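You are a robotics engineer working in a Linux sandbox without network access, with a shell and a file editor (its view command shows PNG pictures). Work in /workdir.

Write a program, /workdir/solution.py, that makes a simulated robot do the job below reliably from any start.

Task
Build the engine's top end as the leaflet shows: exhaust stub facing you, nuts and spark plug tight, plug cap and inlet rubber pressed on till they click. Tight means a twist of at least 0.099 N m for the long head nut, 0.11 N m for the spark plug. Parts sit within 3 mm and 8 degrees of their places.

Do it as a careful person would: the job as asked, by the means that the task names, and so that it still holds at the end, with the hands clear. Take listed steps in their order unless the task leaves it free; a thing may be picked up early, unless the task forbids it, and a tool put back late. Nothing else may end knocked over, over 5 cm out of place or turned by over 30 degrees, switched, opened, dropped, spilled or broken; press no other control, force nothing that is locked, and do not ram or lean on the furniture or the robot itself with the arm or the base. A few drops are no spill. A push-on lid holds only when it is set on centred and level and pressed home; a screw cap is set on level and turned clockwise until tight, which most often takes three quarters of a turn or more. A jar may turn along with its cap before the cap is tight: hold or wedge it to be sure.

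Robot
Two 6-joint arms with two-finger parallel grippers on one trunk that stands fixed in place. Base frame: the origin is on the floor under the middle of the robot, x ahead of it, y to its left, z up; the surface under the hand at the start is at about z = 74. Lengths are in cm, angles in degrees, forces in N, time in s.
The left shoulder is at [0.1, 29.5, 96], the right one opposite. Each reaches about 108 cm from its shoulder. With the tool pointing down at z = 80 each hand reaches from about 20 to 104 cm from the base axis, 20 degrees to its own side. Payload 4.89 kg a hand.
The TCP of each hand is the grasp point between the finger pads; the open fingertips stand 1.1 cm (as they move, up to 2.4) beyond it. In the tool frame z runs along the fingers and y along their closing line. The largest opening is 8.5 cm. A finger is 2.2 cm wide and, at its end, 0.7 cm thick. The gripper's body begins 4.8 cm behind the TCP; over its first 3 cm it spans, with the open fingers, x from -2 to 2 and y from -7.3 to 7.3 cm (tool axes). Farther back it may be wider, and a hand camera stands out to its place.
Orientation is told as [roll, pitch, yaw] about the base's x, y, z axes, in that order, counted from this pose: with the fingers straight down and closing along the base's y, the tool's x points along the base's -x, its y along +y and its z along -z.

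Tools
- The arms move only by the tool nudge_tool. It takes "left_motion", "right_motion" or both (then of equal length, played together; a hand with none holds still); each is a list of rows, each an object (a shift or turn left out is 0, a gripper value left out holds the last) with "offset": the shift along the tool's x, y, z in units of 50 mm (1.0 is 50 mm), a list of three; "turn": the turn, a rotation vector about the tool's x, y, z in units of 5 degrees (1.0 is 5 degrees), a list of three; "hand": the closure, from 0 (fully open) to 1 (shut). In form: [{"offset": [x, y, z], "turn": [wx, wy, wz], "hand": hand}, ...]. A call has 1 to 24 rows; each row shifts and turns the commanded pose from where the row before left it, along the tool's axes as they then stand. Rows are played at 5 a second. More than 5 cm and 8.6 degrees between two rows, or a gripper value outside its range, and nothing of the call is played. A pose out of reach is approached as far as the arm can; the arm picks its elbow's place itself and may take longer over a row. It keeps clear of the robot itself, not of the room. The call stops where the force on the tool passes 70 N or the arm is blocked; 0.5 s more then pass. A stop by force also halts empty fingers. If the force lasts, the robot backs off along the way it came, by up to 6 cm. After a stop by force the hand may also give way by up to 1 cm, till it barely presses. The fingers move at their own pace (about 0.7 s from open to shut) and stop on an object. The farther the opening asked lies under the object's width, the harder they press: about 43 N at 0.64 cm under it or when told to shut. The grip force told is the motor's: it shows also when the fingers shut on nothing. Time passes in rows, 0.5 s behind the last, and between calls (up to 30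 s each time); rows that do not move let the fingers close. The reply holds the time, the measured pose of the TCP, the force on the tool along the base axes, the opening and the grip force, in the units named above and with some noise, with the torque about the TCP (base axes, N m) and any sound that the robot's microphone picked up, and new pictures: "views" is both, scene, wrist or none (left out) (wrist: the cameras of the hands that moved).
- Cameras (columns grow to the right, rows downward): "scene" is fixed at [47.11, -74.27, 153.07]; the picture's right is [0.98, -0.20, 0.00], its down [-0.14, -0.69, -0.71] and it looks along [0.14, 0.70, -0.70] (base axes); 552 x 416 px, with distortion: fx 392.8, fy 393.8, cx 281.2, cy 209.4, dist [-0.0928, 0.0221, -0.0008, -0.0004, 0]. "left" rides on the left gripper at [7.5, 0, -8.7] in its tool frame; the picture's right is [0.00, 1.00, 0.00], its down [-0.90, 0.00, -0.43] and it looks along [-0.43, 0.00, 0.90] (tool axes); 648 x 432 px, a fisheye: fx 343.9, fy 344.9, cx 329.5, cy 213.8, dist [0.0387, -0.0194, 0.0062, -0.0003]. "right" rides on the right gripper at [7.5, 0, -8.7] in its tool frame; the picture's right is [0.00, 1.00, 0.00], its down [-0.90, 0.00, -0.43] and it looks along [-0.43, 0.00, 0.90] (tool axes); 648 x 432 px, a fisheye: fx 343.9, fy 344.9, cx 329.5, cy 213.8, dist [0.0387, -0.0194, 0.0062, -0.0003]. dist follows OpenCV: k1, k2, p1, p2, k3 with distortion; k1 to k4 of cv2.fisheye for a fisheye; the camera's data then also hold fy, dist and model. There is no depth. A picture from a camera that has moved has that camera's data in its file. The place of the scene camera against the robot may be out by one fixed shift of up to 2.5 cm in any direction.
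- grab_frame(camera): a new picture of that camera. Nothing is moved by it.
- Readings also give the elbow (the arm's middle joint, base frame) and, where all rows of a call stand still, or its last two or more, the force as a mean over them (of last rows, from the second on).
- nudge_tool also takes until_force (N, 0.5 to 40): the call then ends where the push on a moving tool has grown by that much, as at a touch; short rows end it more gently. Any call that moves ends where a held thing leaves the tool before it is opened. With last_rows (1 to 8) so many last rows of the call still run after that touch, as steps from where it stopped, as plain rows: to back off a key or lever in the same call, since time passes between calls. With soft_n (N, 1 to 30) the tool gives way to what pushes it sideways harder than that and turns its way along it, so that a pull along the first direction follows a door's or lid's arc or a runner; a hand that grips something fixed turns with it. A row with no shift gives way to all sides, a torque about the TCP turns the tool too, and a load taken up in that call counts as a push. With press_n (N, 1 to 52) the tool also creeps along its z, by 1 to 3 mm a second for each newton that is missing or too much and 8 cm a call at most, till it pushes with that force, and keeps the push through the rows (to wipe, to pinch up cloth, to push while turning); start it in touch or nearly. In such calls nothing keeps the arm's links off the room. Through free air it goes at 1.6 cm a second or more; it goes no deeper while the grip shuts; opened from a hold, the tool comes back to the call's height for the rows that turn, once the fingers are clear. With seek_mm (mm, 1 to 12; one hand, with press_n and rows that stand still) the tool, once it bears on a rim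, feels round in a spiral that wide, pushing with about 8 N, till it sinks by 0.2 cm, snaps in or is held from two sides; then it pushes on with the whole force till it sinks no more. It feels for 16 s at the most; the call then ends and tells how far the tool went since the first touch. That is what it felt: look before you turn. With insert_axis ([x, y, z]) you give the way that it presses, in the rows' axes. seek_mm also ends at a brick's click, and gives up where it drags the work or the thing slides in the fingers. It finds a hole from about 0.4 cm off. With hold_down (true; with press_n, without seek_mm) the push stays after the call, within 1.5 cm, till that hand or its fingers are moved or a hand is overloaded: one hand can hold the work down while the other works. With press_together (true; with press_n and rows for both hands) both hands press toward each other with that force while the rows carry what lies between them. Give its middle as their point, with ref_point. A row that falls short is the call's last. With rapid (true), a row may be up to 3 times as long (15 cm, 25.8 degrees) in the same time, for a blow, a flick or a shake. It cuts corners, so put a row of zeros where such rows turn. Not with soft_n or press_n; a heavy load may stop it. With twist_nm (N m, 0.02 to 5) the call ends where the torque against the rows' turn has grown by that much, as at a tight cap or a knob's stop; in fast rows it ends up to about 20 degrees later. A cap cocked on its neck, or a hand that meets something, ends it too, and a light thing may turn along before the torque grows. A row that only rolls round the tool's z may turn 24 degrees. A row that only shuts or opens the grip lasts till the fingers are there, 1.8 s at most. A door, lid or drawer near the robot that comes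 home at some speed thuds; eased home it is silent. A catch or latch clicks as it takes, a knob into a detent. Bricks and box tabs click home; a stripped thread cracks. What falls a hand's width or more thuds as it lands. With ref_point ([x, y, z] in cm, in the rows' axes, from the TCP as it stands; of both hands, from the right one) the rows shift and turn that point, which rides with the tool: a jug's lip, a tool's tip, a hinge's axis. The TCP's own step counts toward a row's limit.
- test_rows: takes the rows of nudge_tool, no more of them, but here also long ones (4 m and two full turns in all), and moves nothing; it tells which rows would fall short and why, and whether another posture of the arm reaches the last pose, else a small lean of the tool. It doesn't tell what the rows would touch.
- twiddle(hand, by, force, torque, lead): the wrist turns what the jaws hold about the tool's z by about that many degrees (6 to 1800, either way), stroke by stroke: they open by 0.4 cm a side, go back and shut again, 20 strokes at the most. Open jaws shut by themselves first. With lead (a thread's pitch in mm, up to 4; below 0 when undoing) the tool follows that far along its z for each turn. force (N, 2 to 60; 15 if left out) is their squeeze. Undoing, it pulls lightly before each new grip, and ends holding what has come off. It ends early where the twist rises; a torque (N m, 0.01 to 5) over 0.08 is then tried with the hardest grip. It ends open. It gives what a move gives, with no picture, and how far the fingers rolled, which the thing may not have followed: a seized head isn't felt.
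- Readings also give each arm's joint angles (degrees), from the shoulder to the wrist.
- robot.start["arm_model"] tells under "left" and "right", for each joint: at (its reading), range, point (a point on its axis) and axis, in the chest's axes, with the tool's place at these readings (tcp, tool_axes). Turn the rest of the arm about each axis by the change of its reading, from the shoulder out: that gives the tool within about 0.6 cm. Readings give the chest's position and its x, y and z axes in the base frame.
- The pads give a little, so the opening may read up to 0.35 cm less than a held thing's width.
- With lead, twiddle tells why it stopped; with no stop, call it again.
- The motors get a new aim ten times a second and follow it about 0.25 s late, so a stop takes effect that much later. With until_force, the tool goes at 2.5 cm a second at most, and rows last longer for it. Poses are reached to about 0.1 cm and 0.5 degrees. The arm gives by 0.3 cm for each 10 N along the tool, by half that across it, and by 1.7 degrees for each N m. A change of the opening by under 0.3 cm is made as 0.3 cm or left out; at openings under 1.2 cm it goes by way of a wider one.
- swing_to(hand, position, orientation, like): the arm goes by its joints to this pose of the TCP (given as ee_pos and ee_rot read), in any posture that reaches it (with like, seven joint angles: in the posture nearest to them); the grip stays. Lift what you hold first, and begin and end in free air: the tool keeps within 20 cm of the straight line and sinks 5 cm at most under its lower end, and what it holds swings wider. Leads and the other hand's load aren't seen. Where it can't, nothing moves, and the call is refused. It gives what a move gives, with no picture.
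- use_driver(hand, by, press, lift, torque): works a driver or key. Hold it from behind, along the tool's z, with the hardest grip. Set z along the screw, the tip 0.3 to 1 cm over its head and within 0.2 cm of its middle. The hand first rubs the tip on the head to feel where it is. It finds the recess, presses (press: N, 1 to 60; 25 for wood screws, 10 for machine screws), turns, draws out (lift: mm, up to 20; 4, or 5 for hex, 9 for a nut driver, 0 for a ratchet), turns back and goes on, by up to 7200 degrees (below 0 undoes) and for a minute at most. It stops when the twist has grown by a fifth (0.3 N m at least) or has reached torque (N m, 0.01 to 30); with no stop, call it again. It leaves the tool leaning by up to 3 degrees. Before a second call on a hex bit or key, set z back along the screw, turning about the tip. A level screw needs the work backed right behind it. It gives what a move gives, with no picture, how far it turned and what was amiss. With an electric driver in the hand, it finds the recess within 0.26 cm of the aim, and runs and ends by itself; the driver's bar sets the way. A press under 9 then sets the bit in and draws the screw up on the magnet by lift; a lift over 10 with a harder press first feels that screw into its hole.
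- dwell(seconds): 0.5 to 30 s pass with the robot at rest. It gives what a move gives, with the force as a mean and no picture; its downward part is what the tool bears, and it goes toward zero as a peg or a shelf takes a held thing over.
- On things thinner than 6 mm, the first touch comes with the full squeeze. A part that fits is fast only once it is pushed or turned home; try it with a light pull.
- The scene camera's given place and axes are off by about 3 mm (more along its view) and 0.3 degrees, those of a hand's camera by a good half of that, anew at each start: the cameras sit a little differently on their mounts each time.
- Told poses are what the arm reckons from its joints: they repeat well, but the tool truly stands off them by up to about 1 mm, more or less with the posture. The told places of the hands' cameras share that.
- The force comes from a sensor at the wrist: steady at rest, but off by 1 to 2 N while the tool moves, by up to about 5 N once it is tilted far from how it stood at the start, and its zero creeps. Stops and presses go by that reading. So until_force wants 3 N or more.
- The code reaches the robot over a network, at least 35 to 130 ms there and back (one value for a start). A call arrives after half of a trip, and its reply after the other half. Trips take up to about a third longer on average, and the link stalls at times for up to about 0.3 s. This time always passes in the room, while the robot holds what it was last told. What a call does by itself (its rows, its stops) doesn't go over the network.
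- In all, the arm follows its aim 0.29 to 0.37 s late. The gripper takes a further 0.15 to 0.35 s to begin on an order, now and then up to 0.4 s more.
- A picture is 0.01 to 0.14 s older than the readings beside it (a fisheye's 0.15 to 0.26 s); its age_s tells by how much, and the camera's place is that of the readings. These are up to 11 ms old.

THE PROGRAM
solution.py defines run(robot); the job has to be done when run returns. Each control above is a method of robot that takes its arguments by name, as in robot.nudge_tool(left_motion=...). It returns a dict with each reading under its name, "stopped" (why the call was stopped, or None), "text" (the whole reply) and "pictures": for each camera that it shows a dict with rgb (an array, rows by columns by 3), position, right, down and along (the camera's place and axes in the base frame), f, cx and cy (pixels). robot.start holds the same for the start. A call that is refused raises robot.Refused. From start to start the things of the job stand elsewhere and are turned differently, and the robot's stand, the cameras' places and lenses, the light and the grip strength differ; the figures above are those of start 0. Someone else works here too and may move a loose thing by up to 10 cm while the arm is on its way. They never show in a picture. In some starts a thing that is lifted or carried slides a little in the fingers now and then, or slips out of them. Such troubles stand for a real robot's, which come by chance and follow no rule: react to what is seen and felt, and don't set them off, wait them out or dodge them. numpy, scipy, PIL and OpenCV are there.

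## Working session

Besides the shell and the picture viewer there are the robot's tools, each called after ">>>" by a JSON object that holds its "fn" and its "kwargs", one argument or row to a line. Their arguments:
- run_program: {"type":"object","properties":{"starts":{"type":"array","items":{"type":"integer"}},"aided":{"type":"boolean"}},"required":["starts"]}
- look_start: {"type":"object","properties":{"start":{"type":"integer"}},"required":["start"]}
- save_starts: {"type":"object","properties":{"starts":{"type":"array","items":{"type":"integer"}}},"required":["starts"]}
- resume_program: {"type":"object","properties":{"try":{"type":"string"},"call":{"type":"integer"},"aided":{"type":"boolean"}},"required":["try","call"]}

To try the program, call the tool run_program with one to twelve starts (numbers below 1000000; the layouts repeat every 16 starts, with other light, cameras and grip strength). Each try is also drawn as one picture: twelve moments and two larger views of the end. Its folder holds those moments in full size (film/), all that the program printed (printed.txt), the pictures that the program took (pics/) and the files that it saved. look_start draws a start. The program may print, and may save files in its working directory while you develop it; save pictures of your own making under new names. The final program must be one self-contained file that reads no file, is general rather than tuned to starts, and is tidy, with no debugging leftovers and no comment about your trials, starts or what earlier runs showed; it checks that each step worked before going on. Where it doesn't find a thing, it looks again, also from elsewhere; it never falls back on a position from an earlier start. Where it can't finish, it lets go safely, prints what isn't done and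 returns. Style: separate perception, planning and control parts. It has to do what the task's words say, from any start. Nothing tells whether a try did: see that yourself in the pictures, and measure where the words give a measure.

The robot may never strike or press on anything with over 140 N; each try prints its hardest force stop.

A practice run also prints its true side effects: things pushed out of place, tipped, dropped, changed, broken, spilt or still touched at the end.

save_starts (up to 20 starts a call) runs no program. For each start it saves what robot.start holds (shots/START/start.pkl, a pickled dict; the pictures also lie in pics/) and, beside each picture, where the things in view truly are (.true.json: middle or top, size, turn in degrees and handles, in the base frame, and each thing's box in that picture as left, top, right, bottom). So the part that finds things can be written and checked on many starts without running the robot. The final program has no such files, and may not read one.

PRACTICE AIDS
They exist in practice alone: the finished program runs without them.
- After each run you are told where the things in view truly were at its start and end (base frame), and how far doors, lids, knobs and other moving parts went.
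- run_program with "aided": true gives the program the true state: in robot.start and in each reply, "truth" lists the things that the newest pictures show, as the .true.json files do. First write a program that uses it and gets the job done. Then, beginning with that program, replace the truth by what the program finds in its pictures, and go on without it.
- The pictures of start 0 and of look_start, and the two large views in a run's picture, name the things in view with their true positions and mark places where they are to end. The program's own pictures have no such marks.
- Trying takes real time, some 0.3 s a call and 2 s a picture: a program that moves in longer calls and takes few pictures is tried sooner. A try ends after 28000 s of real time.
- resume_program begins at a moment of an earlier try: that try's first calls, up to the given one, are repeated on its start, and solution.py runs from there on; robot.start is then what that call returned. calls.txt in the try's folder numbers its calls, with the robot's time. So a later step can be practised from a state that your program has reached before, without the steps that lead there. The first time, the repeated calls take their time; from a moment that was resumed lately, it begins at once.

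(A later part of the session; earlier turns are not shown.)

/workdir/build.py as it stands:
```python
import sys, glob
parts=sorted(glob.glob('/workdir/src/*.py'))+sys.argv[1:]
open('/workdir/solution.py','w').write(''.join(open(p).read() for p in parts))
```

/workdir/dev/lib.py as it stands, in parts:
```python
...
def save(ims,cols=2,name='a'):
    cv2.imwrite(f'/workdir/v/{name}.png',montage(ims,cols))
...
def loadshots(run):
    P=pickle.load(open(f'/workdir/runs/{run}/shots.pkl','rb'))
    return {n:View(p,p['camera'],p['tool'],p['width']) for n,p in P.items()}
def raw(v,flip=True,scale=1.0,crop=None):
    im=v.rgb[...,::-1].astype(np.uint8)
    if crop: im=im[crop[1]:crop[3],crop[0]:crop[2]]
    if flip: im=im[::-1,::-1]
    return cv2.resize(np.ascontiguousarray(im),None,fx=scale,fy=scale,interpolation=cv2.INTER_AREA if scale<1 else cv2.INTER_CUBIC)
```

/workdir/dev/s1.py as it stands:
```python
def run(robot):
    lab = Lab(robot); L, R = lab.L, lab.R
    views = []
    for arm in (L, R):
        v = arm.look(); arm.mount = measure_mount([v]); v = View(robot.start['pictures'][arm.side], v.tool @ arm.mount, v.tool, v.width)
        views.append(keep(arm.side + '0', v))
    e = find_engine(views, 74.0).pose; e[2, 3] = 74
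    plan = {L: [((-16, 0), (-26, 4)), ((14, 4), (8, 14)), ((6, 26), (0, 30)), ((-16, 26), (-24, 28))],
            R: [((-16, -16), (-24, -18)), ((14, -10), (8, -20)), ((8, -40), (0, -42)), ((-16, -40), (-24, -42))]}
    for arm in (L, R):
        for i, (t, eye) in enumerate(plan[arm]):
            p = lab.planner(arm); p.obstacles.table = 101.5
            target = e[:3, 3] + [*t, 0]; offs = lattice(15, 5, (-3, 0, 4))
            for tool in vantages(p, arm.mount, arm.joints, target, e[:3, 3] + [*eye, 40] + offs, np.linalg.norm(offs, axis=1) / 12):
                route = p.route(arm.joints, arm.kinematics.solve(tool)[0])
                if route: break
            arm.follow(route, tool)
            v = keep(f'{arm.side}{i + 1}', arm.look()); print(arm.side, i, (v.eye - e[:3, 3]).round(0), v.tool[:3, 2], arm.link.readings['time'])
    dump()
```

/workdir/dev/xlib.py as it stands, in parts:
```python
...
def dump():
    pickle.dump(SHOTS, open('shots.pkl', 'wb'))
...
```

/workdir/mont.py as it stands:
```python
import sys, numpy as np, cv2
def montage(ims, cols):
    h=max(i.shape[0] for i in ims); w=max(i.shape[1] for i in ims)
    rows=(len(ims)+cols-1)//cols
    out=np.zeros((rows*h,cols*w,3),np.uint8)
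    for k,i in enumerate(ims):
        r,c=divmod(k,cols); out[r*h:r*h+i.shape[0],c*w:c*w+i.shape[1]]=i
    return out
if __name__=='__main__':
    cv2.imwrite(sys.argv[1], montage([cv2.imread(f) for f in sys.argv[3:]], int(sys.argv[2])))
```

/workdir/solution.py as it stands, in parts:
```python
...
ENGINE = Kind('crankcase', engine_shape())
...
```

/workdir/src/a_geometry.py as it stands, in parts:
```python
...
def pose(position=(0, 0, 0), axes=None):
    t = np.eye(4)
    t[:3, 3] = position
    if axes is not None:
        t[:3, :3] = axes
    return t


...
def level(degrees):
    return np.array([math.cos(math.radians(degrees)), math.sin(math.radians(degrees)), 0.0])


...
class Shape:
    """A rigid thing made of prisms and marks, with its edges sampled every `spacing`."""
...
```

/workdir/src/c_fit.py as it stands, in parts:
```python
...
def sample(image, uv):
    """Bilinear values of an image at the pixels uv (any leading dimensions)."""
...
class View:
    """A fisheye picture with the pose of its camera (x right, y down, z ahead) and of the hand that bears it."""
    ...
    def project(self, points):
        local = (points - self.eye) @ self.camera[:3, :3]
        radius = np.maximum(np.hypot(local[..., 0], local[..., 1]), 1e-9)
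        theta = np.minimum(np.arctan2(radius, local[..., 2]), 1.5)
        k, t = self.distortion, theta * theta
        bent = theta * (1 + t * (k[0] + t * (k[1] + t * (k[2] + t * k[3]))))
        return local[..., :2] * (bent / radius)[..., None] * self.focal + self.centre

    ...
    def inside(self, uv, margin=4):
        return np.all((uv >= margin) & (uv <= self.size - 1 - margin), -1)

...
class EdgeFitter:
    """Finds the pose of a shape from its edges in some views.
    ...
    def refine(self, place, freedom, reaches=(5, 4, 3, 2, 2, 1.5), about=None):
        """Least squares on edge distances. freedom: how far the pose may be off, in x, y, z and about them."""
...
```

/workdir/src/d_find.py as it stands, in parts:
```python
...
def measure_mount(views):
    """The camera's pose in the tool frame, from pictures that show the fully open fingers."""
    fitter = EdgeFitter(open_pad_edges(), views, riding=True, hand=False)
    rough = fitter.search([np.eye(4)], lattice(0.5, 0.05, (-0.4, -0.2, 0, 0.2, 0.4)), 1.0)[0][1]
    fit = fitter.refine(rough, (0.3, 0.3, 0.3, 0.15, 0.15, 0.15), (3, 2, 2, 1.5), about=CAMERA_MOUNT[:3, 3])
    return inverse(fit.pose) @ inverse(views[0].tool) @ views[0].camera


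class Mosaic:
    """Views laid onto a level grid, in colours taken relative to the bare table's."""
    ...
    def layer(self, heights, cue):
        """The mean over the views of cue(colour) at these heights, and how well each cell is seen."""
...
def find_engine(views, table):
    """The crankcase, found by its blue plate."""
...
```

>>> {"fn": "run_program", "kwargs": {
  "starts": [5,14]
}}

```text
start 5: the program ran to its end; ended at 46 s after 28 calls; force stops 0; side effects: none; picture: runs/016_start5/film.png
truly, at the start (base frame, cm): green base gasket middle [90.6, 22.8, 75.8], turned -88.0 degrees; copper head gasket middle [90.0, 36.8, 75.8], turned -88.0 degrees; cylinder barrel middle [70.2, 22.2, 77.4], turned -164.0 degrees; cylinder head middle [71.3, 39.0, 75.3], turned -116.0 degrees; dowel sleeve middle [66.4, 0.7, 74.8], turned 141.0 degrees; dowel sleeve middle [62.7, -29.2, 74.8], turned -41.0 degrees; head washer middle [76.0, -22.0, 75.8], turned -90.0 degrees; head washer middle [76.0, -27.5, 75.8], turned -90.0 degrees; head washer middle [76.0, -33.0, 75.8], turned -90.0 degrees; head washer middle [76.0, -38.5, 75.8], turned -90.0 degrees; long head nut middle [78.5, -2.0, 75.4], turned -178.0 degrees; long head nut middle [71.5, -34.3, 75.5], turned 79.0 degrees; long head nut middle [73.0, -4.0, 74.6], turned 120.0 degrees; long head nut middle [95.6, -18.7, 74.6], turned 21.0 degrees; spark plug middle [89.2, -38.0, 75.9], turned -150.0 degrees; red plug cap middle [65.1, -13.9, 75.0], turned -49.0 degrees
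truly, at the end (base frame, cm): green base gasket middle [90.6, 22.8, 75.8], turned -88.0 degrees; copper head gasket middle [90.0, 36.8, 75.8], turned -88.0 degrees; cylinder barrel middle [70.2, 22.2, 77.4], turned -164.0 degrees; cylinder head middle [71.3, 39.0, 75.3], turned -116.0 degrees; dowel sleeve middle [66.4, 0.7, 74.8], turned 141.0 degrees; dowel sleeve middle [62.7, -29.2, 74.8], turned -41.0 degrees; head washer middle [76.0, -22.0, 75.8], turned -90.0 degrees; head washer middle [76.0, -27.5, 75.8], turned -90.0 degrees; head washer middle [76.0, -33.0, 75.8], turned -90.0 degrees; head washer middle [76.0, -38.5, 75.8], turned -90.0 degrees; long head nut middle [78.5, -2.0, 75.4], turned -178.0 degrees; long head nut middle [71.5, -34.3, 75.5], turned 79.0 degrees; long head nut middle [73.0, -4.0, 74.6], turned 120.0 degrees; long head nut middle [95.6, -18.7, 74.6], turned 21.0 degrees; spark plug middle [89.2, -38.0, 75.9], turned -150.0 degrees; red plug cap middle [65.1, -13.9, 75.0], turned -49.0 degrees
left 0 [-26.   4.  44.] [ 0.046 -0.372 -0.927] 8.2
left 1 [ 8. 14. 44.] [ 0.413 -0.361 -0.836] 13.8
left 2 [ 0. 30. 44.] [ 0.29  -0.372 -0.882] 17.6
left 3 [-24.  28.  44.] [-0.116 -0.214 -0.97 ] 23.1
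right 0 [-24. -18.  44.] [ 0.004  0.332 -0.943] 27.7
right 1 [  8. -20.  44.] [ 0.409  0.366 -0.836] 33.3
right 2 [ -0. -42.  44.] [ 0.33   0.332 -0.884] 38.8
right 3 [-24. -42.  44.] [-0.118  0.213 -0.97 ] 45.5

start 14: the program ran to its end; ended at 41 s after 28 calls; force stops 0; side effects: none; picture: runs/016_start14/film.png
truly, at the start (base frame, cm): green base gasket middle [72.9, 11.4, 75.8], turned -95.0 degrees; copper head gasket middle [74.1, 25.3, 75.8], turned -95.0 degrees; cylinder barrel middle [46.8, -2.9, 77.4], turned -128.0 degrees; cylinder head middle [48.4, 26.0, 75.3], turned 37.0 degrees; dowel sleeve middle [56.8, 2.2, 74.8], turned -152.0 degrees; dowel sleeve middle [52.7, -16.4, 74.8], turned -54.0 degrees; head washer middle [54.6, -34.6, 75.8], turned -95.0 degrees; head washer middle [54.1, -40.1, 75.8], turned -95.0 degrees; head washer middle [53.6, -45.6, 75.8], turned -95.0 degrees; head washer middle [53.1, -51.1, 75.8], turned -95.0 degrees; long head nut middle [63.8, -23.1, 74.6], turned -104.0 degrees; long head nut middle [74.8, -16.8, 74.6], turned -108.0 degrees; long head nut middle [75.4, -5.7, 74.6], turned -31.0 degrees; long head nut middle [44.4, -18.5, 74.6], turned -52.0 degrees; spark plug middle [41.7, -33.8, 75.0], turned -63.0 degrees; red plug cap middle [45.1, -44.0, 75.9], turned -148.0 degrees
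truly, at the end (base frame, cm): green base gasket middle [72.9, 11.4, 75.8], turned -95.0 degrees; copper head gasket middle [74.1, 25.3, 75.8], turned -95.0 degrees; cylinder barrel middle [46.8, -2.9, 77.4], turned -128.0 degrees; cylinder head middle [48.4, 26.0, 75.3], turned 37.0 degrees; dowel sleeve middle [56.8, 2.2, 74.8], turned -152.0 degrees; dowel sleeve middle [52.7, -16.4, 74.8], turned -54.0 degrees; head washer middle [54.6, -34.6, 75.8], turned -95.0 degrees; head washer middle [54.1, -40.1, 75.8], turned -95.0 degrees; head washer middle [53.6, -45.6, 75.8], turned -95.0 degrees; head washer middle [53.1, -51.1, 75.8], turned -95.0 degrees; long head nut middle [63.8, -23.1, 74.6], turned -104.0 degrees; long head nut middle [74.8, -16.8, 74.6], turned -108.0 degrees; long head nut middle [75.4, -5.7, 74.6], turned -31.0 degrees; long head nut middle [44.4, -18.5, 74.6], turned -52.0 degrees; spark plug middle [41.7, -33.8, 75.0], turned -63.0 degrees; red plug cap middle [45.1, -44.0, 75.9], turned -148.0 degrees
left 0 [-26.   4.  44.] [-0.114 -0.089 -0.989] 7.3
left 1 [ 8. 14. 44.] [ 0.119 -0.532 -0.838] 14.4
left 2 [ 0. 30. 44.] [-0.043 -0.377 -0.925] 18.2
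left 3 [-24.  28.  44.] [-0.16  -0.045 -0.986] 22.7
right 0 [-24. -18.  44.] [-0.119  0.209 -0.971] 26.7
right 1 [  8. -20.  40.] [-0.019 -0.052 -0.998] 32.0
right 2 [  0. -42.  44.] [-0.114 -0.127 -0.985] 36.9
right 3 [-24. -42.  44.] [-0.162  0.039 -0.986] 40.8
```

```bash
cd /workdir; sed -i 's/; print(arm.side, i, (v.eye.*$//' dev/s1.py; python3 build.py dev/xlib.py dev/s1.py; cat > /tmp/a.py <<'E'
exec(open('/workdir/dev/lib.py').read())
V=loadshots('016_start14')
save([raw(v,scale=0.55) for k,v in V.items() if k[-1]!='0'],3)
E
python3 /tmp/a.py
```

```text
(no output)
```

View /workdir/v/a.png

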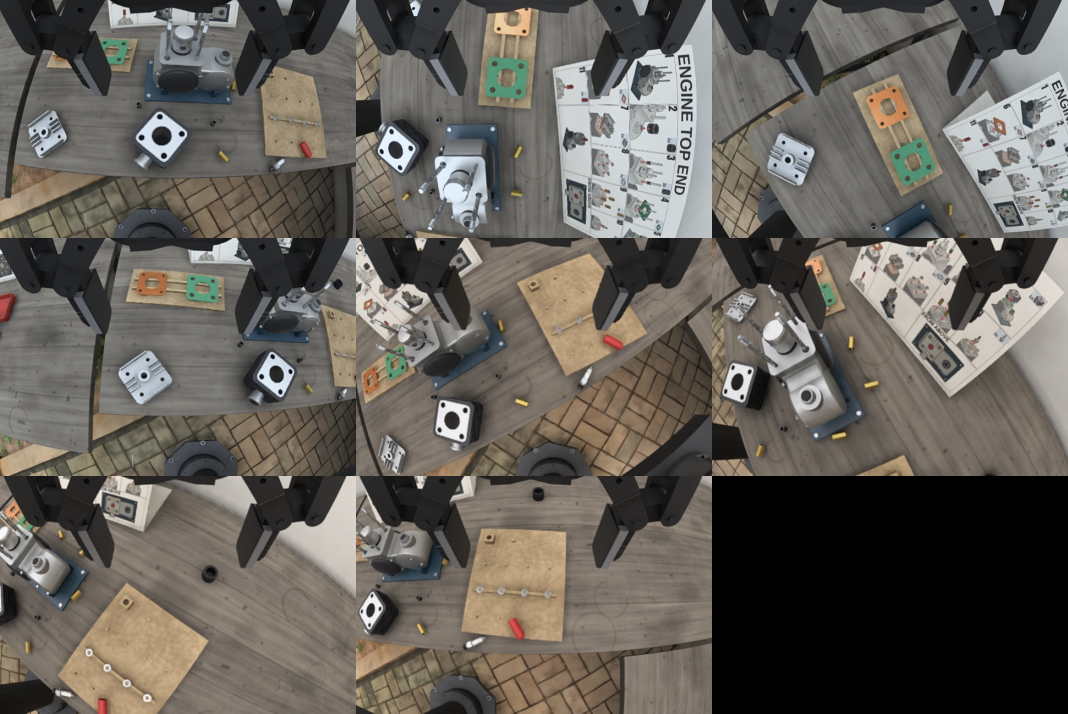

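>>> {"fn": "run_program", "kwargs": {
  "starts": [16,1,18,3,20,6,23,8,25,10,27,12]
}}

```text
start 16: the program ran to its end; ended at 38 s after 28 calls; force stops 0; side effects: none; picture: runs/017_start16/film.png
truly, at the start (base frame, cm): green base gasket middle [76.5, 23.3, 75.8], turned -76.0 degrees; copper head gasket middle [73.1, 36.9, 75.8], turned -76.0 degrees; cylinder barrel middle [54.4, 16.9, 77.4], turned -113.0 degrees; cylinder head middle [55.7, 35.2, 75.3], turned 46.0 degrees; dowel sleeve middle [78.3, -27.1, 75.7], turned 19.0 degrees; dowel sleeve middle [45.9, -21.7, 74.8], turned 155.0 degrees; head washer middle [67.4, -27.8, 75.8], turned -82.0 degrees; head washer middle [68.2, -33.2, 75.8], turned -82.0 degrees; head washer middle [69.0, -38.6, 75.8], turned -82.0 degrees; head washer middle [69.8, -44.1, 75.8], turned -82.0 degrees; long head nut middle [50.7, -21.2, 74.6], turned 38.0 degrees; long head nut middle [78.8, -5.7, 74.6], turned -177.0 degrees; long head nut middle [56.9, -8.5, 74.6], turned 151.0 degrees; long head nut middle [83.3, -4.1, 74.6], turned 151.0 degrees; spark plug middle [60.9, 2.5, 75.0], turned 165.0 degrees; red plug cap middle [59.3, -40.5, 75.9], turned -47.0 degrees
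truly, at the end (base frame, cm): green base gasket middle [76.5, 23.3, 75.8], turned -76.0 degrees; copper head gasket middle [73.1, 36.9, 75.8], turned -76.0 degrees; cylinder barrel middle [54.4, 16.9, 77.4], turned -113.0 degrees; cylinder head middle [55.7, 35.2, 75.3], turned 46.0 degrees; dowel sleeve middle [45.9, -21.7, 74.8], turned 155.0 degrees; head washer middle [67.4, -27.8, 75.8], turned -82.0 degrees; head washer middle [68.2, -33.2, 75.8], turned -82.0 degrees; head washer middle [69.0, -38.6, 75.8], turned -82.0 degrees; head washer middle [69.8, -44.1, 75.8], turned -82.0 degrees; long head nut middle [50.7, -21.2, 74.6], turned 38.0 degrees; long head nut middle [78.8, -5.7, 74.6], turned -177.0 degrees; long head nut middle [56.9, -8.5, 74.6], turned 151.0 degrees; long head nut middle [83.3, -4.1, 74.6], turned 151.0 degrees; spark plug middle [60.9, 2.5, 75.0], turned 165.0 degrees; red plug cap middle [59.3, -40.5, 75.9], turned -47.0 degrees; inlet rubber middle [62.6, -16.2, 75.5], turned 168.0 degrees

start 1: the program ran to its end; ended at 40 s after 28 calls; force stops 0; side effects: none; picture: runs/017_start1/film.png
truly, at the start (base frame, cm): green base gasket middle [87.1, 20.5, 75.8], turned -94.0 degrees; copper head gasket middle [88.1, 34.5, 75.8], turned -94.0 degrees; cylinder barrel middle [65.3, 16.6, 77.4], turned -162.0 degrees; cylinder head middle [67.7, 37.1, 75.3], turned 176.0 degrees; dowel sleeve middle [68.7, -24.7, 75.7], turned 47.0 degrees; dowel sleeve middle [63.1, -6.2, 74.8], turned -151.0 degrees; head washer middle [71.5, -21.0, 75.8], turned -90.0 degrees; head washer middle [71.6, -26.5, 75.8], turned -90.0 degrees; head washer middle [71.6, -32.0, 75.8], turned -90.0 degrees; head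 washer middle [71.6, -37.5, 75.8], turned -90.0 degrees; long head nut middle [62.9, -47.8, 74.6], turned -65.0 degrees; long head nut middle [80.8, -17.7, 75.5], turned 91.0 degrees; long head nut middle [85.3, -44.4, 74.6], turned -93.0 degrees; spark plug middle [56.3, -17.3, 75.0], turned 105.0 degrees; red plug cap middle [83.3, -16.0, 75.6], turned 147.0 degrees; inlet rubber middle [59.6, -35.9, 76.0], turned -156.0 degrees
truly, at the end (base frame, cm): green base gasket middle [87.1, 20.5, 75.8], turned -94.0 degrees; copper head gasket middle [88.1, 34.5, 75.8], turned -94.0 degrees; cylinder barrel middle [65.3, 16.6, 77.4], turned -162.0 degrees; cylinder head middle [67.7, 37.1, 75.3], turned 176.0 degrees; dowel sleeve middle [68.7, -24.7, 75.7], turned 47.0 degrees; dowel sleeve middle [63.1, -6.2, 74.8], turned -151.0 degrees; head washer middle [71.5, -21.0, 75.8], turned -90.0 degrees; head washer middle [71.6, -26.5, 75.8], turned -90.0 degrees; head washer middle [71.6, -32.0, 75.8], turned -90.0 degrees; head washer middle [71.6, -37.5, 75.8], turned -90.0 degrees; long head nut middle [62.9, -47.8, 74.6], turned -65.0 degrees; long head nut middle [80.8, -17.7, 75.5], turned 91.0 degrees; long head nut middle [85.3, -44.4, 74.6], turned -93.0 degrees; spark plug middle [56.3, -17.3, 75.0], turned 105.0 degrees; red plug cap middle [83.3, -16.0, 75.6], turned 147.0 degrees; inlet rubber middle [59.6, -35.9, 76.0], turned -156.0 degrees

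start 18: the program ran to its end; ended at 42 s after 28 calls; force stops 0; side effects: none; picture: runs/017_start18/film.png
truly, at the start (base frame, cm): green base gasket middle [83.8, 23.7, 75.8], turned -97.0 degrees; copper head gasket middle [85.5, 37.6, 75.8], turned -97.0 degrees; cylinder barrel middle [63.2, 18.1, 77.4], turned -108.0 degrees; cylinder head middle [64.9, 33.3, 75.3], turned -42.0 degrees; dowel sleeve middle [67.1, -6.7, 74.6], turned 90.0 degrees; dowel sleeve middle [88.8, -39.4, 75.7], turned -174.0 degrees; head washer middle [74.8, -25.4, 75.8], turned -109.0 degrees; head washer middle [73.0, -30.6, 75.8], turned -109.0 degrees; head washer middle [71.2, -35.8, 75.8], turned -109.0 degrees; head washer middle [69.4, -41.0, 75.8], turned -109.0 degrees; long head nut middle [54.1, -1.4, 74.6], turned -12.0 degrees; long head nut middle [87.3, -26.9, 75.5], turned -117.0 degrees; long head nut middle [64.8, -42.0, 75.5], turned 37.0 degrees; long head nut middle [57.4, -7.0, 74.6], turned 123.0 degrees; spark plug middle [85.6, 9.1, 75.0], turned 31.0 degrees; red plug cap middle [69.8, -47.0, 75.0], turned -100.0 degrees
truly, at the end (base frame, cm): green base gasket middle [83.8, 23.7, 75.8], turned -97.0 degrees; copper head gasket middle [85.5, 37.6, 75.8], turned -97.0 degrees; cylinder barrel middle [63.2, 18.1, 77.4], turned -108.0 degrees; cylinder head middle [64.9, 33.3, 75.3], turned -42.0 degrees; dowel sleeve middle [67.1, -6.7, 74.6], turned 90.0 degrees; dowel sleeve middle [88.8, -39.4, 75.7], turned -174.0 degrees; head washer middle [74.8, -25.4, 75.8], turned -109.0 degrees; head washer middle [73.0, -30.6, 75.8], turned -109.0 degrees; head washer middle [71.2, -35.8, 75.8], turned -109.0 degrees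; head washer middle [69.4, -41.0, 75.8], turned -109.0 degrees; long head nut middle [54.1, -1.4, 74.6], turned -12.0 degrees; long head nut middle [87.3, -26.9, 75.5], turned -117.0 degrees; long head nut middle [64.8, -42.0, 75.5], turned 37.0 degrees; long head nut middle [57.4, -7.0, 74.6], turned 123.0 degrees; spark plug middle [85.6, 9.1, 75.0], turned 31.0 degrees; red plug cap middle [69.8, -47.0, 75.0], turned -100.0 degrees

start 3: the program ran to its end; ended at 38 s after 28 calls; force stops 0; side effects: none; picture: runs/017_start3/film.png
truly, at the start (base frame, cm): green base gasket middle [84.6, 19.4, 75.8], turned -87.0 degrees; copper head gasket middle [83.9, 33.4, 75.8], turned -87.0 degrees; cylinder barrel middle [63.0, 8.7, 77.4], turned 127.0 degrees; cylinder head middle [64.8, 25.6, 75.3], turned 173.0 degrees; dowel sleeve middle [83.5, -27.7, 75.7], turned -100.0 degrees; dowel sleeve middle [84.7, -32.0, 75.7], turned 0.0 degrees; head washer middle [71.4, -20.2, 75.8], turned -84.0 degrees; head washer middle [71.9, -25.6, 75.8], turned -84.0 degrees; head washer middle [72.5, -31.1, 75.8], turned -84.0 degrees; head washer middle [73.0, -36.6, 75.8], turned -84.0 degrees; long head nut middle [75.6, -25.6, 75.5], turned 40.0 degrees; long head nut middle [81.7, -39.4, 75.5], turned -58.0 degrees; long head nut middle [62.5, -21.5, 75.5], turned 9.0 degrees; long head nut middle [89.5, -45.2, 74.6], turned -16.0 degrees; spark plug middle [68.1, -31.7, 75.9], turned -26.0 degrees; red plug cap middle [56.6, -37.8, 75.0], turned 7.0 degrees
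truly, at the end (base frame, cm): green base gasket middle [84.6, 19.4, 75.8], turned -87.0 degrees; copper head gasket middle [83.9, 33.4, 75.8], turned -87.0 degrees; cylinder barrel middle [63.0, 8.7, 77.4], turned 127.0 degrees; cylinder head middle [64.8, 25.6, 75.3], turned 173.0 degrees; dowel sleeve middle [83.5, -27.7, 75.7], turned -100.0 degrees; dowel sleeve middle [84.7, -32.0, 75.7], turned 0.0 degrees; head washer middle [71.4, -20.2, 75.8], turned -84.0 degrees; head washer middle [71.9, -25.6, 75.8], turned -84.0 degrees; head washer middle [72.5, -31.1, 75.8], turned -84.0 degrees; head washer middle [73.0, -36.6, 75.8], turned -84.0 degrees; long head nut middle [75.6, -25.6, 75.5], turned 40.0 degrees; long head nut middle [81.7, -39.4, 75.5], turned -58.0 degrees; long head nut middle [62.5, -21.5, 75.5], turned 9.0 degrees; long head nut middle [89.5, -45.2, 74.6], turned -16.0 degrees; spark plug middle [68.1, -31.7, 75.9], turned -26.0 degrees; red plug cap middle [56.6, -37.8, 75.0], turned 7.0 degrees

start 20: the program ran to its end; ended at 39 s after 28 calls; force stops 0; side effects: none; picture: runs/017_start20/film.png
truly, at the start (base frame, cm): green base gasket middle [80.5, 23.6, 75.8], turned -86.0 degrees; copper head gasket middle [79.5, 37.6, 75.8], turned -86.0 degrees; cylinder barrel middle [63.0, 20.4, 77.4], turned -127.0 degrees; cylinder head middle [64.0, 36.4, 75.3], turned -131.0 degrees; dowel sleeve middle [62.6, -6.5, 74.8], turned 108.0 degrees; dowel sleeve middle [66.9, 3.9, 74.8], turned 123.0 degrees; head washer middle [66.0, -22.0, 75.8], turned -90.0 degrees; head washer middle [66.0, -27.5, 75.8], turned -90.0 degrees; head washer middle [66.0, -33.0, 75.8], turned -90.0 degrees; head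 washer middle [66.0, -38.5, 75.8], turned -90.0 degrees; long head nut middle [68.8, -41.2, 75.5], turned 179.0 degrees; long head nut middle [66.1, -9.2, 74.6], turned 149.0 degrees; long head nut middle [66.3, -15.2, 74.6], turned -147.0 degrees; long head nut middle [58.6, -13.9, 74.6], turned -70.0 degrees; spark plug middle [74.3, -47.5, 75.0], turned 78.0 degrees; red plug cap middle [82.8, -43.9, 75.5], turned -108.0 degrees
truly, at the end (base frame, cm): green base gasket middle [80.5, 23.6, 75.8], turned -86.0 degrees; copper head gasket middle [79.5, 37.6, 75.8], turned -86.0 degrees; cylinder barrel middle [63.0, 20.4, 77.4], turned -127.0 degrees; cylinder head middle [64.0, 36.4, 75.3], turned -131.0 degrees; dowel sleeve middle [62.6, -6.5, 74.8], turned 108.0 degrees; dowel sleeve middle [66.9, 3.9, 74.8], turned 123.0 degrees; head washer middle [66.0, -22.0, 75.8], turned -90.0 degrees; head washer middle [66.0, -27.5, 75.8], turned -90.0 degrees; head washer middle [66.0, -33.0, 75.8], turned -90.0 degrees; head washer middle [66.0, -38.5, 75.8], turned -90.0 degrees; long head nut middle [68.8, -41.2, 75.5], turned 179.0 degrees; long head nut middle [66.1, -9.2, 74.6], turned 149.0 degrees; long head nut middle [66.3, -15.2, 74.6], turned -147.0 degrees; long head nut middle [58.6, -13.9, 74.6], turned -70.0 degrees; spark plug middle [74.3, -47.5, 75.0], turned 78.0 degrees; red plug cap middle [82.8, -43.9, 75.5], turned -108.0 degrees

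start 6: the program ran to its end; ended at 44 s after 29 calls; force stops 0; side effects: none; picture: runs/017_start6/film.png
truly, at the start (base frame, cm): green base gasket middle [74.1, 23.8, 75.8], turned -79.0 degrees; copper head gasket middle [71.4, 37.6, 75.8], turned -79.0 degrees; cylinder barrel middle [83.6, 8.1, 77.4], turned -173.0 degrees; cylinder head middle [54.7, 12.3, 75.3], turned 106.0 degrees; dowel sleeve middle [56.8, -4.2, 74.8], turned -112.0 degrees; dowel sleeve middle [79.4, -19.7, 75.7], turned 146.0 degrees; head washer middle [61.0, -22.0, 75.8], turned -90.0 degrees; head washer middle [61.0, -27.5, 75.8], turned -90.0 degrees; head washer middle [61.0, -33.0, 75.8], turned -90.0 degrees; head washer middle [61.0, -38.5, 75.8], turned -90.0 degrees; long head nut middle [48.3, -5.5, 74.6], turned -7.0 degrees; long head nut middle [74.8, -17.4, 75.2], turned 90.0 degrees; long head nut middle [52.4, -8.4, 74.6], turned -59.0 degrees; long head nut middle [48.5, -22.5, 74.6], turned -116.0 degrees; spark plug middle [66.8, -25.3, 75.9], turned 99.0 degrees; red plug cap middle [83.1, -31.3, 75.0], turned -49.0 degrees
truly, at the end (base frame, cm): green base gasket middle [74.1, 23.8, 75.8], turned -79.0 degrees; copper head gasket middle [71.4, 37.6, 75.8], turned -79.0 degrees; cylinder barrel middle [83.6, 8.1, 77.4], turned -173.0 degrees; cylinder head middle [54.7, 12.3, 75.3], turned 106.0 degrees; dowel sleeve middle [56.8, -4.2, 74.8], turned -112.0 degrees; dowel sleeve middle [79.4, -19.7, 75.7], turned 146.0 degrees; head washer middle [61.0, -22.0, 75.8], turned -90.0 degrees; head washer middle [61.0, -27.5, 75.8], turned -90.0 degrees; head washer middle [61.0, -33.0, 75.8], turned -90.0 degrees; head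 washer middle [61.0, -38.5, 75.8], turned -90.0 degrees; long head nut middle [48.3, -5.5, 74.6], turned -7.0 degrees; long head nut middle [74.8, -17.4, 75.2], turned 90.0 degrees; long head nut middle [52.4, -8.4, 74.6], turned -59.0 degrees; long head nut middle [48.5, -22.5, 74.6], turned -116.0 degrees; spark plug middle [66.8, -25.3, 75.9], turned 99.0 degrees; red plug cap middle [83.1, -31.3, 75.0], turned -49.0 degrees

start 23: the program ran to its end; ended at 38 s after 28 calls; force stops 0; side effects: none; picture: runs/017_start23/film.png
truly, at the start (base frame, cm): green base gasket middle [81.1, 21.1, 75.8], turned -94.0 degrees; copper head gasket middle [82.0, 35.1, 75.8], turned -94.0 degrees; cylinder barrel middle [61.7, 24.8, 77.4], turned 132.0 degrees; cylinder head middle [62.9, 41.8, 75.3], turned 44.0 degrees; dowel sleeve middle [68.5, -6.2, 75.6], turned -10.0 degrees; dowel sleeve middle [57.5, -2.9, 74.8], turned 60.0 degrees; head washer middle [72.2, -27.2, 75.8], turned -81.0 degrees; head washer middle [73.0, -32.7, 75.8], turned -81.0 degrees; head washer middle [73.9, -38.1, 75.8], turned -81.0 degrees; head washer middle [74.8, -43.5, 75.8], turned -81.0 degrees; long head nut middle [62.0, -28.4, 75.5], turned -138.0 degrees; long head nut middle [86.2, -6.0, 74.6], turned 120.0 degrees; long head nut middle [72.2, -23.9, 75.5], turned 111.0 degrees; long head nut middle [63.1, -7.7, 74.6], turned 161.0 degrees; spark plug middle [71.7, -19.0, 75.0], turned 138.0 degrees; red plug cap middle [78.9, -20.1, 75.0], turned 138.0 degrees
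truly, at the end (base frame, cm): green base gasket middle [81.1, 21.1, 75.8], turned -94.0 degrees; copper head gasket middle [82.0, 35.1, 75.8], turned -94.0 degrees; cylinder barrel middle [61.7, 24.8, 77.4], turned 132.0 degrees; cylinder head middle [62.9, 41.8, 75.3], turned 44.0 degrees; dowel sleeve middle [68.5, -6.2, 75.6], turned -10.0 degrees; dowel sleeve middle [57.5, -2.9, 74.8], turned 60.0 degrees; head washer middle [72.2, -27.2, 75.8], turned -81.0 degrees; head washer middle [73.0, -32.7, 75.8], turned -81.0 degrees; head washer middle [73.9, -38.1, 75.8], turned -81.0 degrees; head washer middle [74.8, -43.5, 75.8], turned -81.0 degrees; long head nut middle [62.0, -28.4, 75.5], turned -138.0 degrees; long head nut middle [86.2, -6.0, 74.6], turned 120.0 degrees; long head nut middle [72.2, -23.9, 75.5], turned 111.0 degrees; long head nut middle [63.1, -7.7, 74.6], turned 161.0 degrees; spark plug middle [71.7, -19.0, 75.0], turned 138.0 degrees; red plug cap middle [78.9, -20.1, 75.0], turned 138.0 degrees

start 8: the program ran to its end; ended at 45 s after 30 calls; force stops 0; side effects: none; picture: runs/017_start8/film.png
truly, at the start (base frame, cm): green base gasket middle [84.3, 19.5, 75.8], turned -101.0 degrees; copper head gasket middle [86.9, 33.3, 75.8], turned -101.0 degrees; cylinder barrel middle [61.2, 18.8, 77.4], turned -69.0 degrees; cylinder head middle [57.2, 36.8, 75.3], turned 5.0 degrees; dowel sleeve middle [92.9, -13.4, 74.8], turned -99.0 degrees; dowel sleeve middle [74.8, -46.9, 74.8], turned -42.0 degrees; head washer middle [66.0, -22.0, 75.8], turned -90.0 degrees; head washer middle [66.0, -27.5, 75.8], turned -90.0 degrees; head washer middle [66.0, -33.0, 75.8], turned -90.0 degrees; head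 washer middle [66.0, -38.5, 75.8], turned -90.0 degrees; long head nut middle [76.9, -21.6, 75.5], turned -165.0 degrees; long head nut middle [88.8, -23.0, 74.6], turned -109.0 degrees; long head nut middle [57.2, -13.9, 74.6], turned 21.0 degrees; long head nut middle [57.6, -36.2, 75.5], turned -85.0 degrees; spark plug middle [63.0, -47.1, 75.0], turned 53.0 degrees; red plug cap middle [60.0, -8.8, 75.0], turned -174.0 degrees
truly, at the end (base frame, cm): green base gasket middle [84.3, 19.5, 75.8], turned -101.0 degrees; copper head gasket middle [86.9, 33.3, 75.8], turned -101.0 degrees; cylinder barrel middle [61.2, 18.8, 77.4], turned -69.0 degrees; cylinder head middle [57.2, 36.8, 75.3], turned 5.0 degrees; dowel sleeve middle [92.9, -13.4, 74.8], turned -99.0 degrees; dowel sleeve middle [74.8, -46.9, 74.8], turned -42.0 degrees; head washer middle [66.0, -22.0, 75.8], turned -90.0 degrees; head washer middle [66.0, -27.5, 75.8], turned -90.0 degrees; head washer middle [66.0, -33.0, 75.8], turned -90.0 degrees; head washer middle [66.0, -38.5, 75.8], turned -90.0 degrees; long head nut middle [76.9, -21.6, 75.5], turned -165.0 degrees; long head nut middle [88.8, -23.0, 74.6], turned -109.0 degrees; long head nut middle [57.2, -13.9, 74.6], turned 21.0 degrees; long head nut middle [57.6, -36.2, 75.5], turned -85.0 degrees; spark plug middle [63.0, -47.1, 75.0], turned 53.0 degrees; red plug cap middle [60.0, -8.8, 75.0], turned -174.0 degrees

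start 25: the program ran to its end; ended at 40 s after 29 calls; force stops 0; side effects: none; picture: runs/017_start25/film.png
truly, at the start (base frame, cm): green base gasket middle [80.6, 22.2, 75.8], turned -105.0 degrees; copper head gasket middle [84.1, 35.8, 75.8], turned -105.0 degrees; cylinder barrel middle [63.8, 19.7, 77.4], turned 69.0 degrees; cylinder head middle [59.3, -1.1, 75.3], turned -166.0 degrees; dowel sleeve middle [98.3, -36.6, 74.8], turned -133.0 degrees; dowel sleeve middle [51.3, -10.5, 74.8], turned -119.0 degrees; head washer middle [66.0, -22.0, 75.8], turned -90.0 degrees; head washer middle [66.0, -27.5, 75.8], turned -90.0 degrees; head washer middle [66.0, -33.0, 75.8], turned -90.0 degrees; head washer middle [66.0, -38.5, 75.8], turned -90.0 degrees; long head nut middle [55.7, -11.1, 74.6], turned 172.0 degrees; long head nut middle [69.2, -10.5, 75.4], turned -136.0 degrees; long head nut middle [54.0, -19.3, 74.6], turned 155.0 degrees; long head nut middle [92.9, -39.9, 74.6], turned -101.0 degrees; spark plug middle [82.9, -7.5, 75.0], turned 109.0 degrees; red plug cap middle [75.8, -19.8, 75.9], turned -180.0 degrees
truly, at the end (base frame, cm): green base gasket middle [80.6, 22.2, 75.8], turned -105.0 degrees; copper head gasket middle [84.1, 35.8, 75.8], turned -105.0 degrees; cylinder barrel middle [63.8, 19.7, 77.4], turned 69.0 degrees; cylinder head middle [59.3, -1.1, 75.3], turned -166.0 degrees; dowel sleeve middle [98.3, -36.6, 74.8], turned -133.0 degrees; dowel sleeve middle [51.3, -10.5, 74.8], turned -119.0 degrees; head washer middle [66.0, -22.0, 75.8], turned -90.0 degrees; head washer middle [66.0, -27.5, 75.8], turned -90.0 degrees; head washer middle [66.0, -33.0, 75.8], turned -90.0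 degrees; head washer middle [66.0, -38.5, 75.8], turned -90.0 degrees; long head nut middle [55.7, -11.1, 74.6], turned 172.0 degrees; long head nut middle [69.2, -10.5, 75.4], turned -136.0 degrees; long head nut middle [54.0, -19.3, 74.6], turned 155.0 degrees; long head nut middle [92.9, -39.9, 74.6], turned -101.0 degrees; spark plug middle [82.9, -7.5, 75.0], turned 109.0 degrees; red plug cap middle [75.8, -19.8, 75.9], turned -180.0 degrees

start 10: the program ran to its end; ended at 41 s after 29 calls; force stops 0; side effects: none; picture: runs/017_start10/film.png
truly, at the start (base frame, cm): green base gasket middle [86.2, 23.7, 75.8], turned -82.0 degrees; copper head gasket middle [84.1, 37.5, 75.8], turned -82.0 degrees; cylinder barrel middle [56.1, 13.4, 77.4], turned 160.0 degrees; cylinder head middle [64.9, 32.6, 75.3], turned -123.0 degrees; dowel sleeve middle [72.9, 16.0, 74.8], turned -84.0 degrees; dowel sleeve middle [63.0, -2.8, 74.8], turned 145.0 degrees; head washer middle [66.0, -22.0, 75.8], turned -90.0 degrees; head washer middle [66.0, -27.5, 75.8], turned -90.0 degrees; head washer middle [66.0, -33.0, 75.8], turned -90.0 degrees; head washer middle [66.0, -38.5, 75.8], turned -90.0 degrees; long head nut middle [87.4, -44.6, 74.6], turned 112.0 degrees; long head nut middle [85.2, -9.1, 74.6], turned 85.0 degrees; long head nut middle [60.6, -14.9, 74.6], turned -13.0 degrees; long head nut middle [64.9, -12.3, 74.6], turned 96.0 degrees; spark plug middle [76.6, -25.4, 75.9], turned -164.0 degrees; red plug cap middle [69.9, -47.2, 75.0], turned 145.0 degrees
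truly, at the end (base frame, cm): green base gasket middle [86.2, 23.7, 75.8], turned -82.0 degrees; copper head gasket middle [84.1, 37.5, 75.8], turned -82.0 degrees; cylinder barrel middle [56.1, 13.4, 77.4], turned 160.0 degrees; cylinder head middle [64.9, 32.6, 75.3], turned -123.0 degrees; dowel sleeve middle [72.9, 16.0, 74.8], turned -84.0 degrees; dowel sleeve middle [63.0, -2.8, 74.8], turned 145.0 degrees; head washer middle [66.0, -22.0, 75.8], turned -90.0 degrees; head washer middle [66.0, -27.5, 75.8], turned -90.0 degrees; head washer middle [66.0, -33.0, 75.8], turned -90.0 degrees; head washer middle [66.0, -38.5, 75.8], turned -90.0 degrees; long head nut middle [87.4, -44.6, 74.6], turned 112.0 degrees; long head nut middle [85.2, -9.1, 74.6], turned 85.0 degrees; long head nut middle [60.6, -14.9, 74.6], turned -13.0 degrees; long head nut middle [64.9, -12.3, 74.6], turned 96.0 degrees; spark plug middle [76.6, -25.4, 75.9], turned -164.0 degrees; red plug cap middle [69.9, -47.2, 75.0], turned 145.0 degrees

start 27: the program ran to its end; ended at 39 s after 28 calls; force stops 0; side effects: none; picture: runs/017_start27/film.png
truly, at the start (base frame, cm): green base gasket middle [79.5, 22.7, 75.8], turned -87.0 degrees; copper head gasket middle [78.9, 36.7, 75.8], turned -87.0 degrees; cylinder barrel middle [60.5, 18.2, 77.4], turned 112.0 degrees; cylinder head middle [64.4, 35.4, 75.3], turned -100.0 degrees; dowel sleeve middle [90.5, -6.6, 74.8], turned 90.0 degrees; dowel sleeve middle [84.7, -37.7, 74.8], turned 10.0 degrees; head washer middle [63.4, -21.6, 75.8], turned -92.0 degrees; head washer middle [63.2, -27.1, 75.8], turned -92.0 degrees; head washer middle [63.0, -32.6, 75.8], turned -92.0 degrees; head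 washer middle [62.8, -38.1, 75.8], turned -92.0 degrees; long head nut middle [90.0, -23.4, 74.6], turned -44.0 degrees; long head nut middle [83.5, -20.2, 74.6], turned -14.0 degrees; long head nut middle [67.0, -6.4, 74.6], turned 163.0 degrees; spark plug middle [88.1, 5.9, 75.0], turned 161.0 degrees; red plug cap middle [88.6, -13.9, 75.0], turned 122.0 degrees; inlet rubber middle [60.8, -50.1, 75.5], turned -54.0 degrees
truly, at the end (base frame, cm): green base gasket middle [79.5, 22.7, 75.8], turned -87.0 degrees; copper head gasket middle [78.9, 36.7, 75.8], turned -87.0 degrees; cylinder barrel middle [60.5, 18.2, 77.4], turned 112.0 degrees; cylinder head middle [64.4, 35.4, 75.3], turned -100.0 degrees; dowel sleeve middle [90.5, -6.6, 74.8], turned 90.0 degrees; dowel sleeve middle [84.7, -37.7, 74.8], turned 10.0 degrees; head washer middle [63.4, -21.6, 75.8], turned -92.0 degrees; head washer middle [63.2, -27.1, 75.8], turned -92.0 degrees; head washer middle [63.0, -32.6, 75.8], turned -92.0 degrees; head washer middle [62.8, -38.1, 75.8], turned -92.0 degrees; long head nut middle [90.0, -23.4, 74.6], turned -44.0 degrees; long head nut middle [83.5, -20.2, 74.6], turned -14.0 degrees; long head nut middle [67.0, -6.4, 74.6], turned 163.0 degrees; spark plug middle [88.1, 5.9, 75.0], turned 161.0 degrees; red plug cap middle [88.6, -13.9, 75.0], turned 122.0 degrees; inlet rubber middle [60.8, -50.1, 75.5], turned -54.0 degrees

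start 12: the program ran to its end; ended at 39 s after 28 calls; force stops 0; side effects: none; picture: runs/017_start12/film.png
truly, at the start (base frame, cm): green base gasket middle [85.8, 21.5, 75.8], turned -85.0 degrees; copper head gasket middle [84.7, 35.5, 75.8], turned -85.0 degrees; cylinder barrel middle [58.2, 3.5, 77.4], turned -97.0 degrees; cylinder head middle [66.9, 21.5, 75.3], turned 45.0 degrees; dowel sleeve middle [66.7, -32.3, 75.7], turned -155.0 degrees; dowel sleeve middle [88.2, -28.0, 74.8], turned 137.0 degrees; head washer middle [68.4, -16.8, 75.8], turned -108.0 degrees; head washer middle [66.7, -22.0, 75.8], turned -108.0 degrees; head washer middle [65.0, -27.2, 75.8], turned -108.0 degrees; head washer middle [63.3, -32.5, 75.8], turned -108.0 degrees; long head nut middle [60.5, -6.1, 74.6], turned 160.0 degrees; long head nut middle [72.0, -44.3, 74.6], turned 159.0 degrees; long head nut middle [72.7, -22.3, 75.5], turned 73.0 degrees; long head nut middle [76.7, -29.1, 75.5], turned 112.0 degrees; spark plug middle [88.8, -1.6, 75.0], turned -107.0 degrees; red plug cap middle [85.3, -30.6, 75.0], turned 53.0 degrees
truly, at the end (base frame, cm): green base gasket middle [85.8, 21.5, 75.8], turned -85.0 degrees; copper head gasket middle [84.7, 35.5, 75.8], turned -85.0 degrees; cylinder barrel middle [58.2, 3.5, 77.4], turned -97.0 degrees; cylinder head middle [66.9, 21.5, 75.3], turned 45.0 degrees; dowel sleeve middle [66.7, -32.3, 75.7], turned -155.0 degrees; dowel sleeve middle [88.2, -28.0, 74.8], turned 137.0 degrees; head washer middle [68.4, -16.8, 75.8], turned -108.0 degrees; head washer middle [66.7, -22.0, 75.8], turned -108.0 degrees; head washer middle [65.0, -27.2, 75.8], turned -108.0 degrees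; head washer middle [63.3, -32.5, 75.8], turned -108.0 degrees; long head nut middle [60.5, -6.1, 74.6], turned 160.0 degrees; long head nut middle [72.0, -44.3, 74.6], turned 159.0 degrees; long head nut middle [72.7, -22.3, 75.5], turned 73.0 degrees; long head nut middle [76.7, -29.1, 75.5], turned 112.0 degrees; spark plug middle [88.8, -1.6, 75.0], turned -107.0 degrees; red plug cap middle [85.3, -30.6, 75.0], turned 53.0 degrees
```

```bash
cd /workdir; cat >> dev/lib.py <<'E'
import json
SURVEYS={int(p.split('start')[1]):p.split('/')[-1] for p in sorted(glob.glob('/workdir/runs/01[67]_start*'))}
def truth(s):
    T={}
    for f in glob.glob(f'/workdir/shots/{s}/pics/*.true.json'):
        for t in json.load(open(f))['things']: T[(t['name'],tuple(t['centre']))]=t
    return list(T.values())
def survey_views(s):
    P=pickle.load(open(f'/workdir/runs/{SURVEYS[s]}/shots.pkl','rb')); out=[]
    for side in ('left','right'):
        vs=[View(p,p['camera'],p['tool'],p['width']) for n,p in P.items() if n.startswith(side)]
        m=measure_mount(vs); out+=[View(p,p['tool']@m,p['tool'],p['width']) for n,p in P.items() if n.startswith(side)]
    return out
E
cat > /tmp/a.py <<'E'
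exec(open('/workdir/dev/lib.py').read())
import time
ims=[]
for s in (25,18):
    vs=survey_views(s); t=time.time(); e=find_engine(vs,74.0); print(e.pose[:3,3],e.support,time.time()-t)
    e=e.pose; x,y=e[:2,3]
    m=Mosaic(vs,((x-36,x+30),(y-62,y+50)),74,[(Shape([s_ for s_ in ENGINE.shape.solids if s_.high[:,2].max()>1]),e)])
    rgb=np.dstack([m.layer(74.8,lambda c:c[...,k])[0] for k in (2,1,0)]); print(time.time()-t)
    ims.append(cv2.resize(np.clip(np.exp(rgb)*130,0,255).astype(np.uint8)[::-1,::-1],None,fx=2,fy=2))
save(ims,1)
E
python3 /tmp/a.py
```

```text
[74.472  2.994 73.9  ] 0.668328169203826 3.9413576126098633
4.392851829528809
[74.514  2.95  73.902] 0.6861023460008232 4.726471900939941
5.2852582931518555
```

View /workdir/v/a.png

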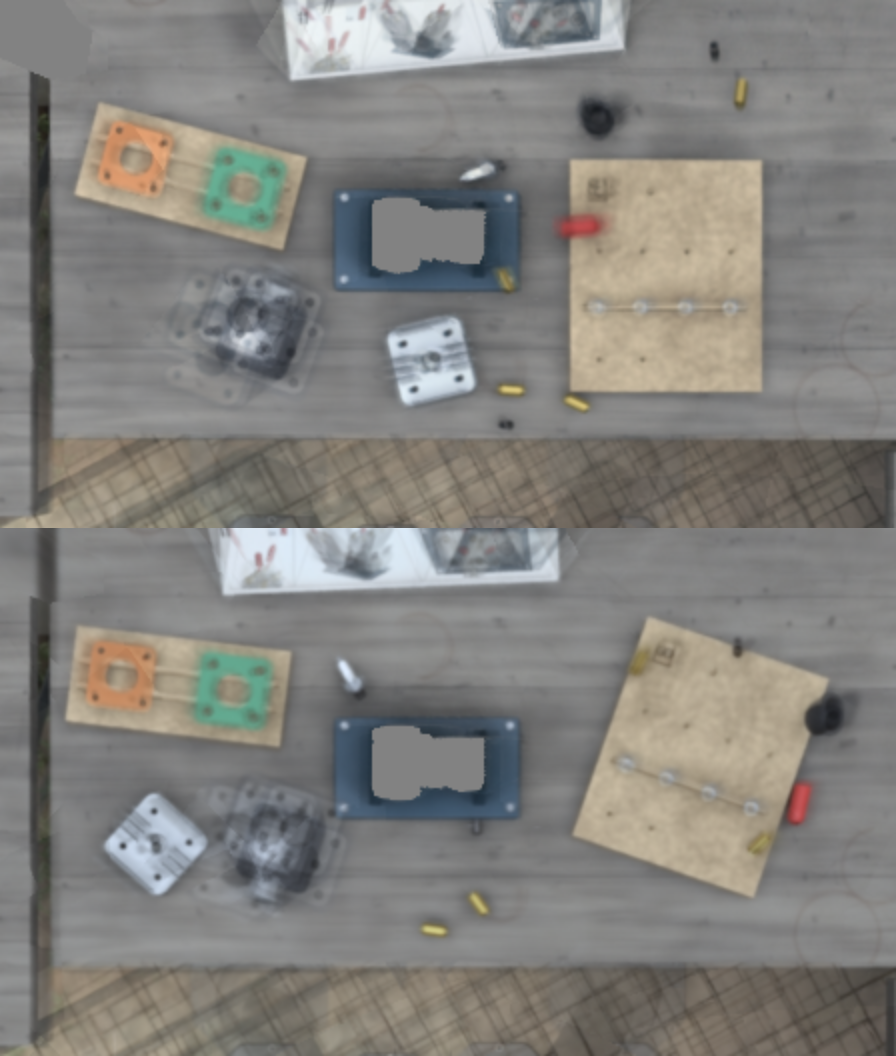

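```bash
cd /workdir; cat > /tmp/a.py <<'E'
exec(open('/workdir/dev/lib.py').read())
E=pickle.load(open('dev/engines.pkl','rb'))
import collections
S=collections.defaultdict(list); cache={}
for s in SURVEYS:
    vs=survey_views(s); e=E[s%16]; x,y=e[:2,3]
    e=EdgeFitter(ENGINE.shape,vs).refine(e,(.5,.5,.05,0,0,1)).pose
    cache[s]=([ (dict(rgb=v.rgb.astype(np.uint8),f=v.focal[0],fy=v.focal[1],cx=v.centre[0],cy=v.centre[1],dist=v.distortion),v.camera,v.tool,v.width) for v in vs],e)
    tall=Shape([s_ for s_ in ENGINE.shape.solids if s_.high[:,2].max()>1])
    m=Mosaic(vs,((x-36,x+30),(y-62,y+50)),74,[(tall,e)])
    for t in truth(s):
        c=np.array(t['centre']); n=t['name']; a=t['yaw']+90
        if 'gasket' in n and 'rest' not in n: c=c+3.1*level(a)
        if 'barrel' in n: c=c+(3.1+1.25)*level(a)+3.4*Z
        if n=='cylinder head': c=c+3.0*level(a+90)
        if 'washer' in n: c=c+.67*level(a)
        if n=='spark plug': c=c+1.0*level(t['yaw']-90)*0
        for v,cl,sh in zip(vs,m.clear,m.shades):
            uv=v.project(c)
            if v.inside(uv) and sample(cl,uv[None])[0]>.9 and np.linalg.norm(v.eye-c)<60:
                r,g,b=sample(sh,uv[None])[0]; S[n].append(((r+g+b)/3,r-g,(r+g)/2-b))
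        if 'washer' in n:
            c=c+4*level(a)-.9*Z
            for v,cl,sh in zip(vs,m.clear,m.shades):
                uv=v.project(c)
                if v.inside(uv) and sample(cl,uv[None])[0]>.9:
                    r,g,b=sample(sh,uv[None])[0]; S['board'].append(((r+g+b)/3,r-g,(r+g)/2-b))
pickle.dump(cache,open('dev/surveys.pkl','wb'))
for n,a in S.items(): print(n.ljust(22),len(a),*[np.percentile(np.array(a)[:,k],[10,50,90]).round(2) for k in range(3)])
E
python3 /tmp/a.py
```

```text
green base gasket      52 [-0.02  0.06  0.1 ] [-0.56 -0.55 -0.54] [-0.12 -0.11 -0.1 ]
copper head gasket     28 [-0.09  0.17  0.48] [0.1  0.38 0.42] [0.22 0.57 0.61]
cylinder barrel        80 [0.55 0.67 0.78] [-0.1  -0.07 -0.03] [-0.17 -0.13 -0.07]
cylinder head          58 [0.44 0.56 0.7 ] [-0.08 -0.07 -0.06] [-0.15 -0.12 -0.1 ]
dowel sleeve           132 [-0.88 -0.64 -0.3 ] [-0.03 -0.01  0.05] [-0.08 -0.04  0.06]
head washer            252 [0.09 0.18 0.61] [-0.06 -0.02  0.01] [-0.11 -0.03  0.03]
board                  418 [0.18 0.27 0.35] [0.07 0.07 0.08] [0.17 0.19 0.2 ]
long head nut          252 [-0.13  0.13  0.46] [-0.    0.08  0.11] [0.4  0.52 0.6 ]
spark plug             52 [0.52 0.64 0.74] [-0.1  -0.07 -0.05] [-0.17 -0.12 -0.09]
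red plug cap           57 [-0.23 -0.08  0.02] [0.73 0.8  0.93] [0.32 0.37 0.46]
inlet rubber           5 [-1.06 -0.84 -0.76] [-0.03 -0.02 -0.01] [-0.06 -0.03 -0.02]
```

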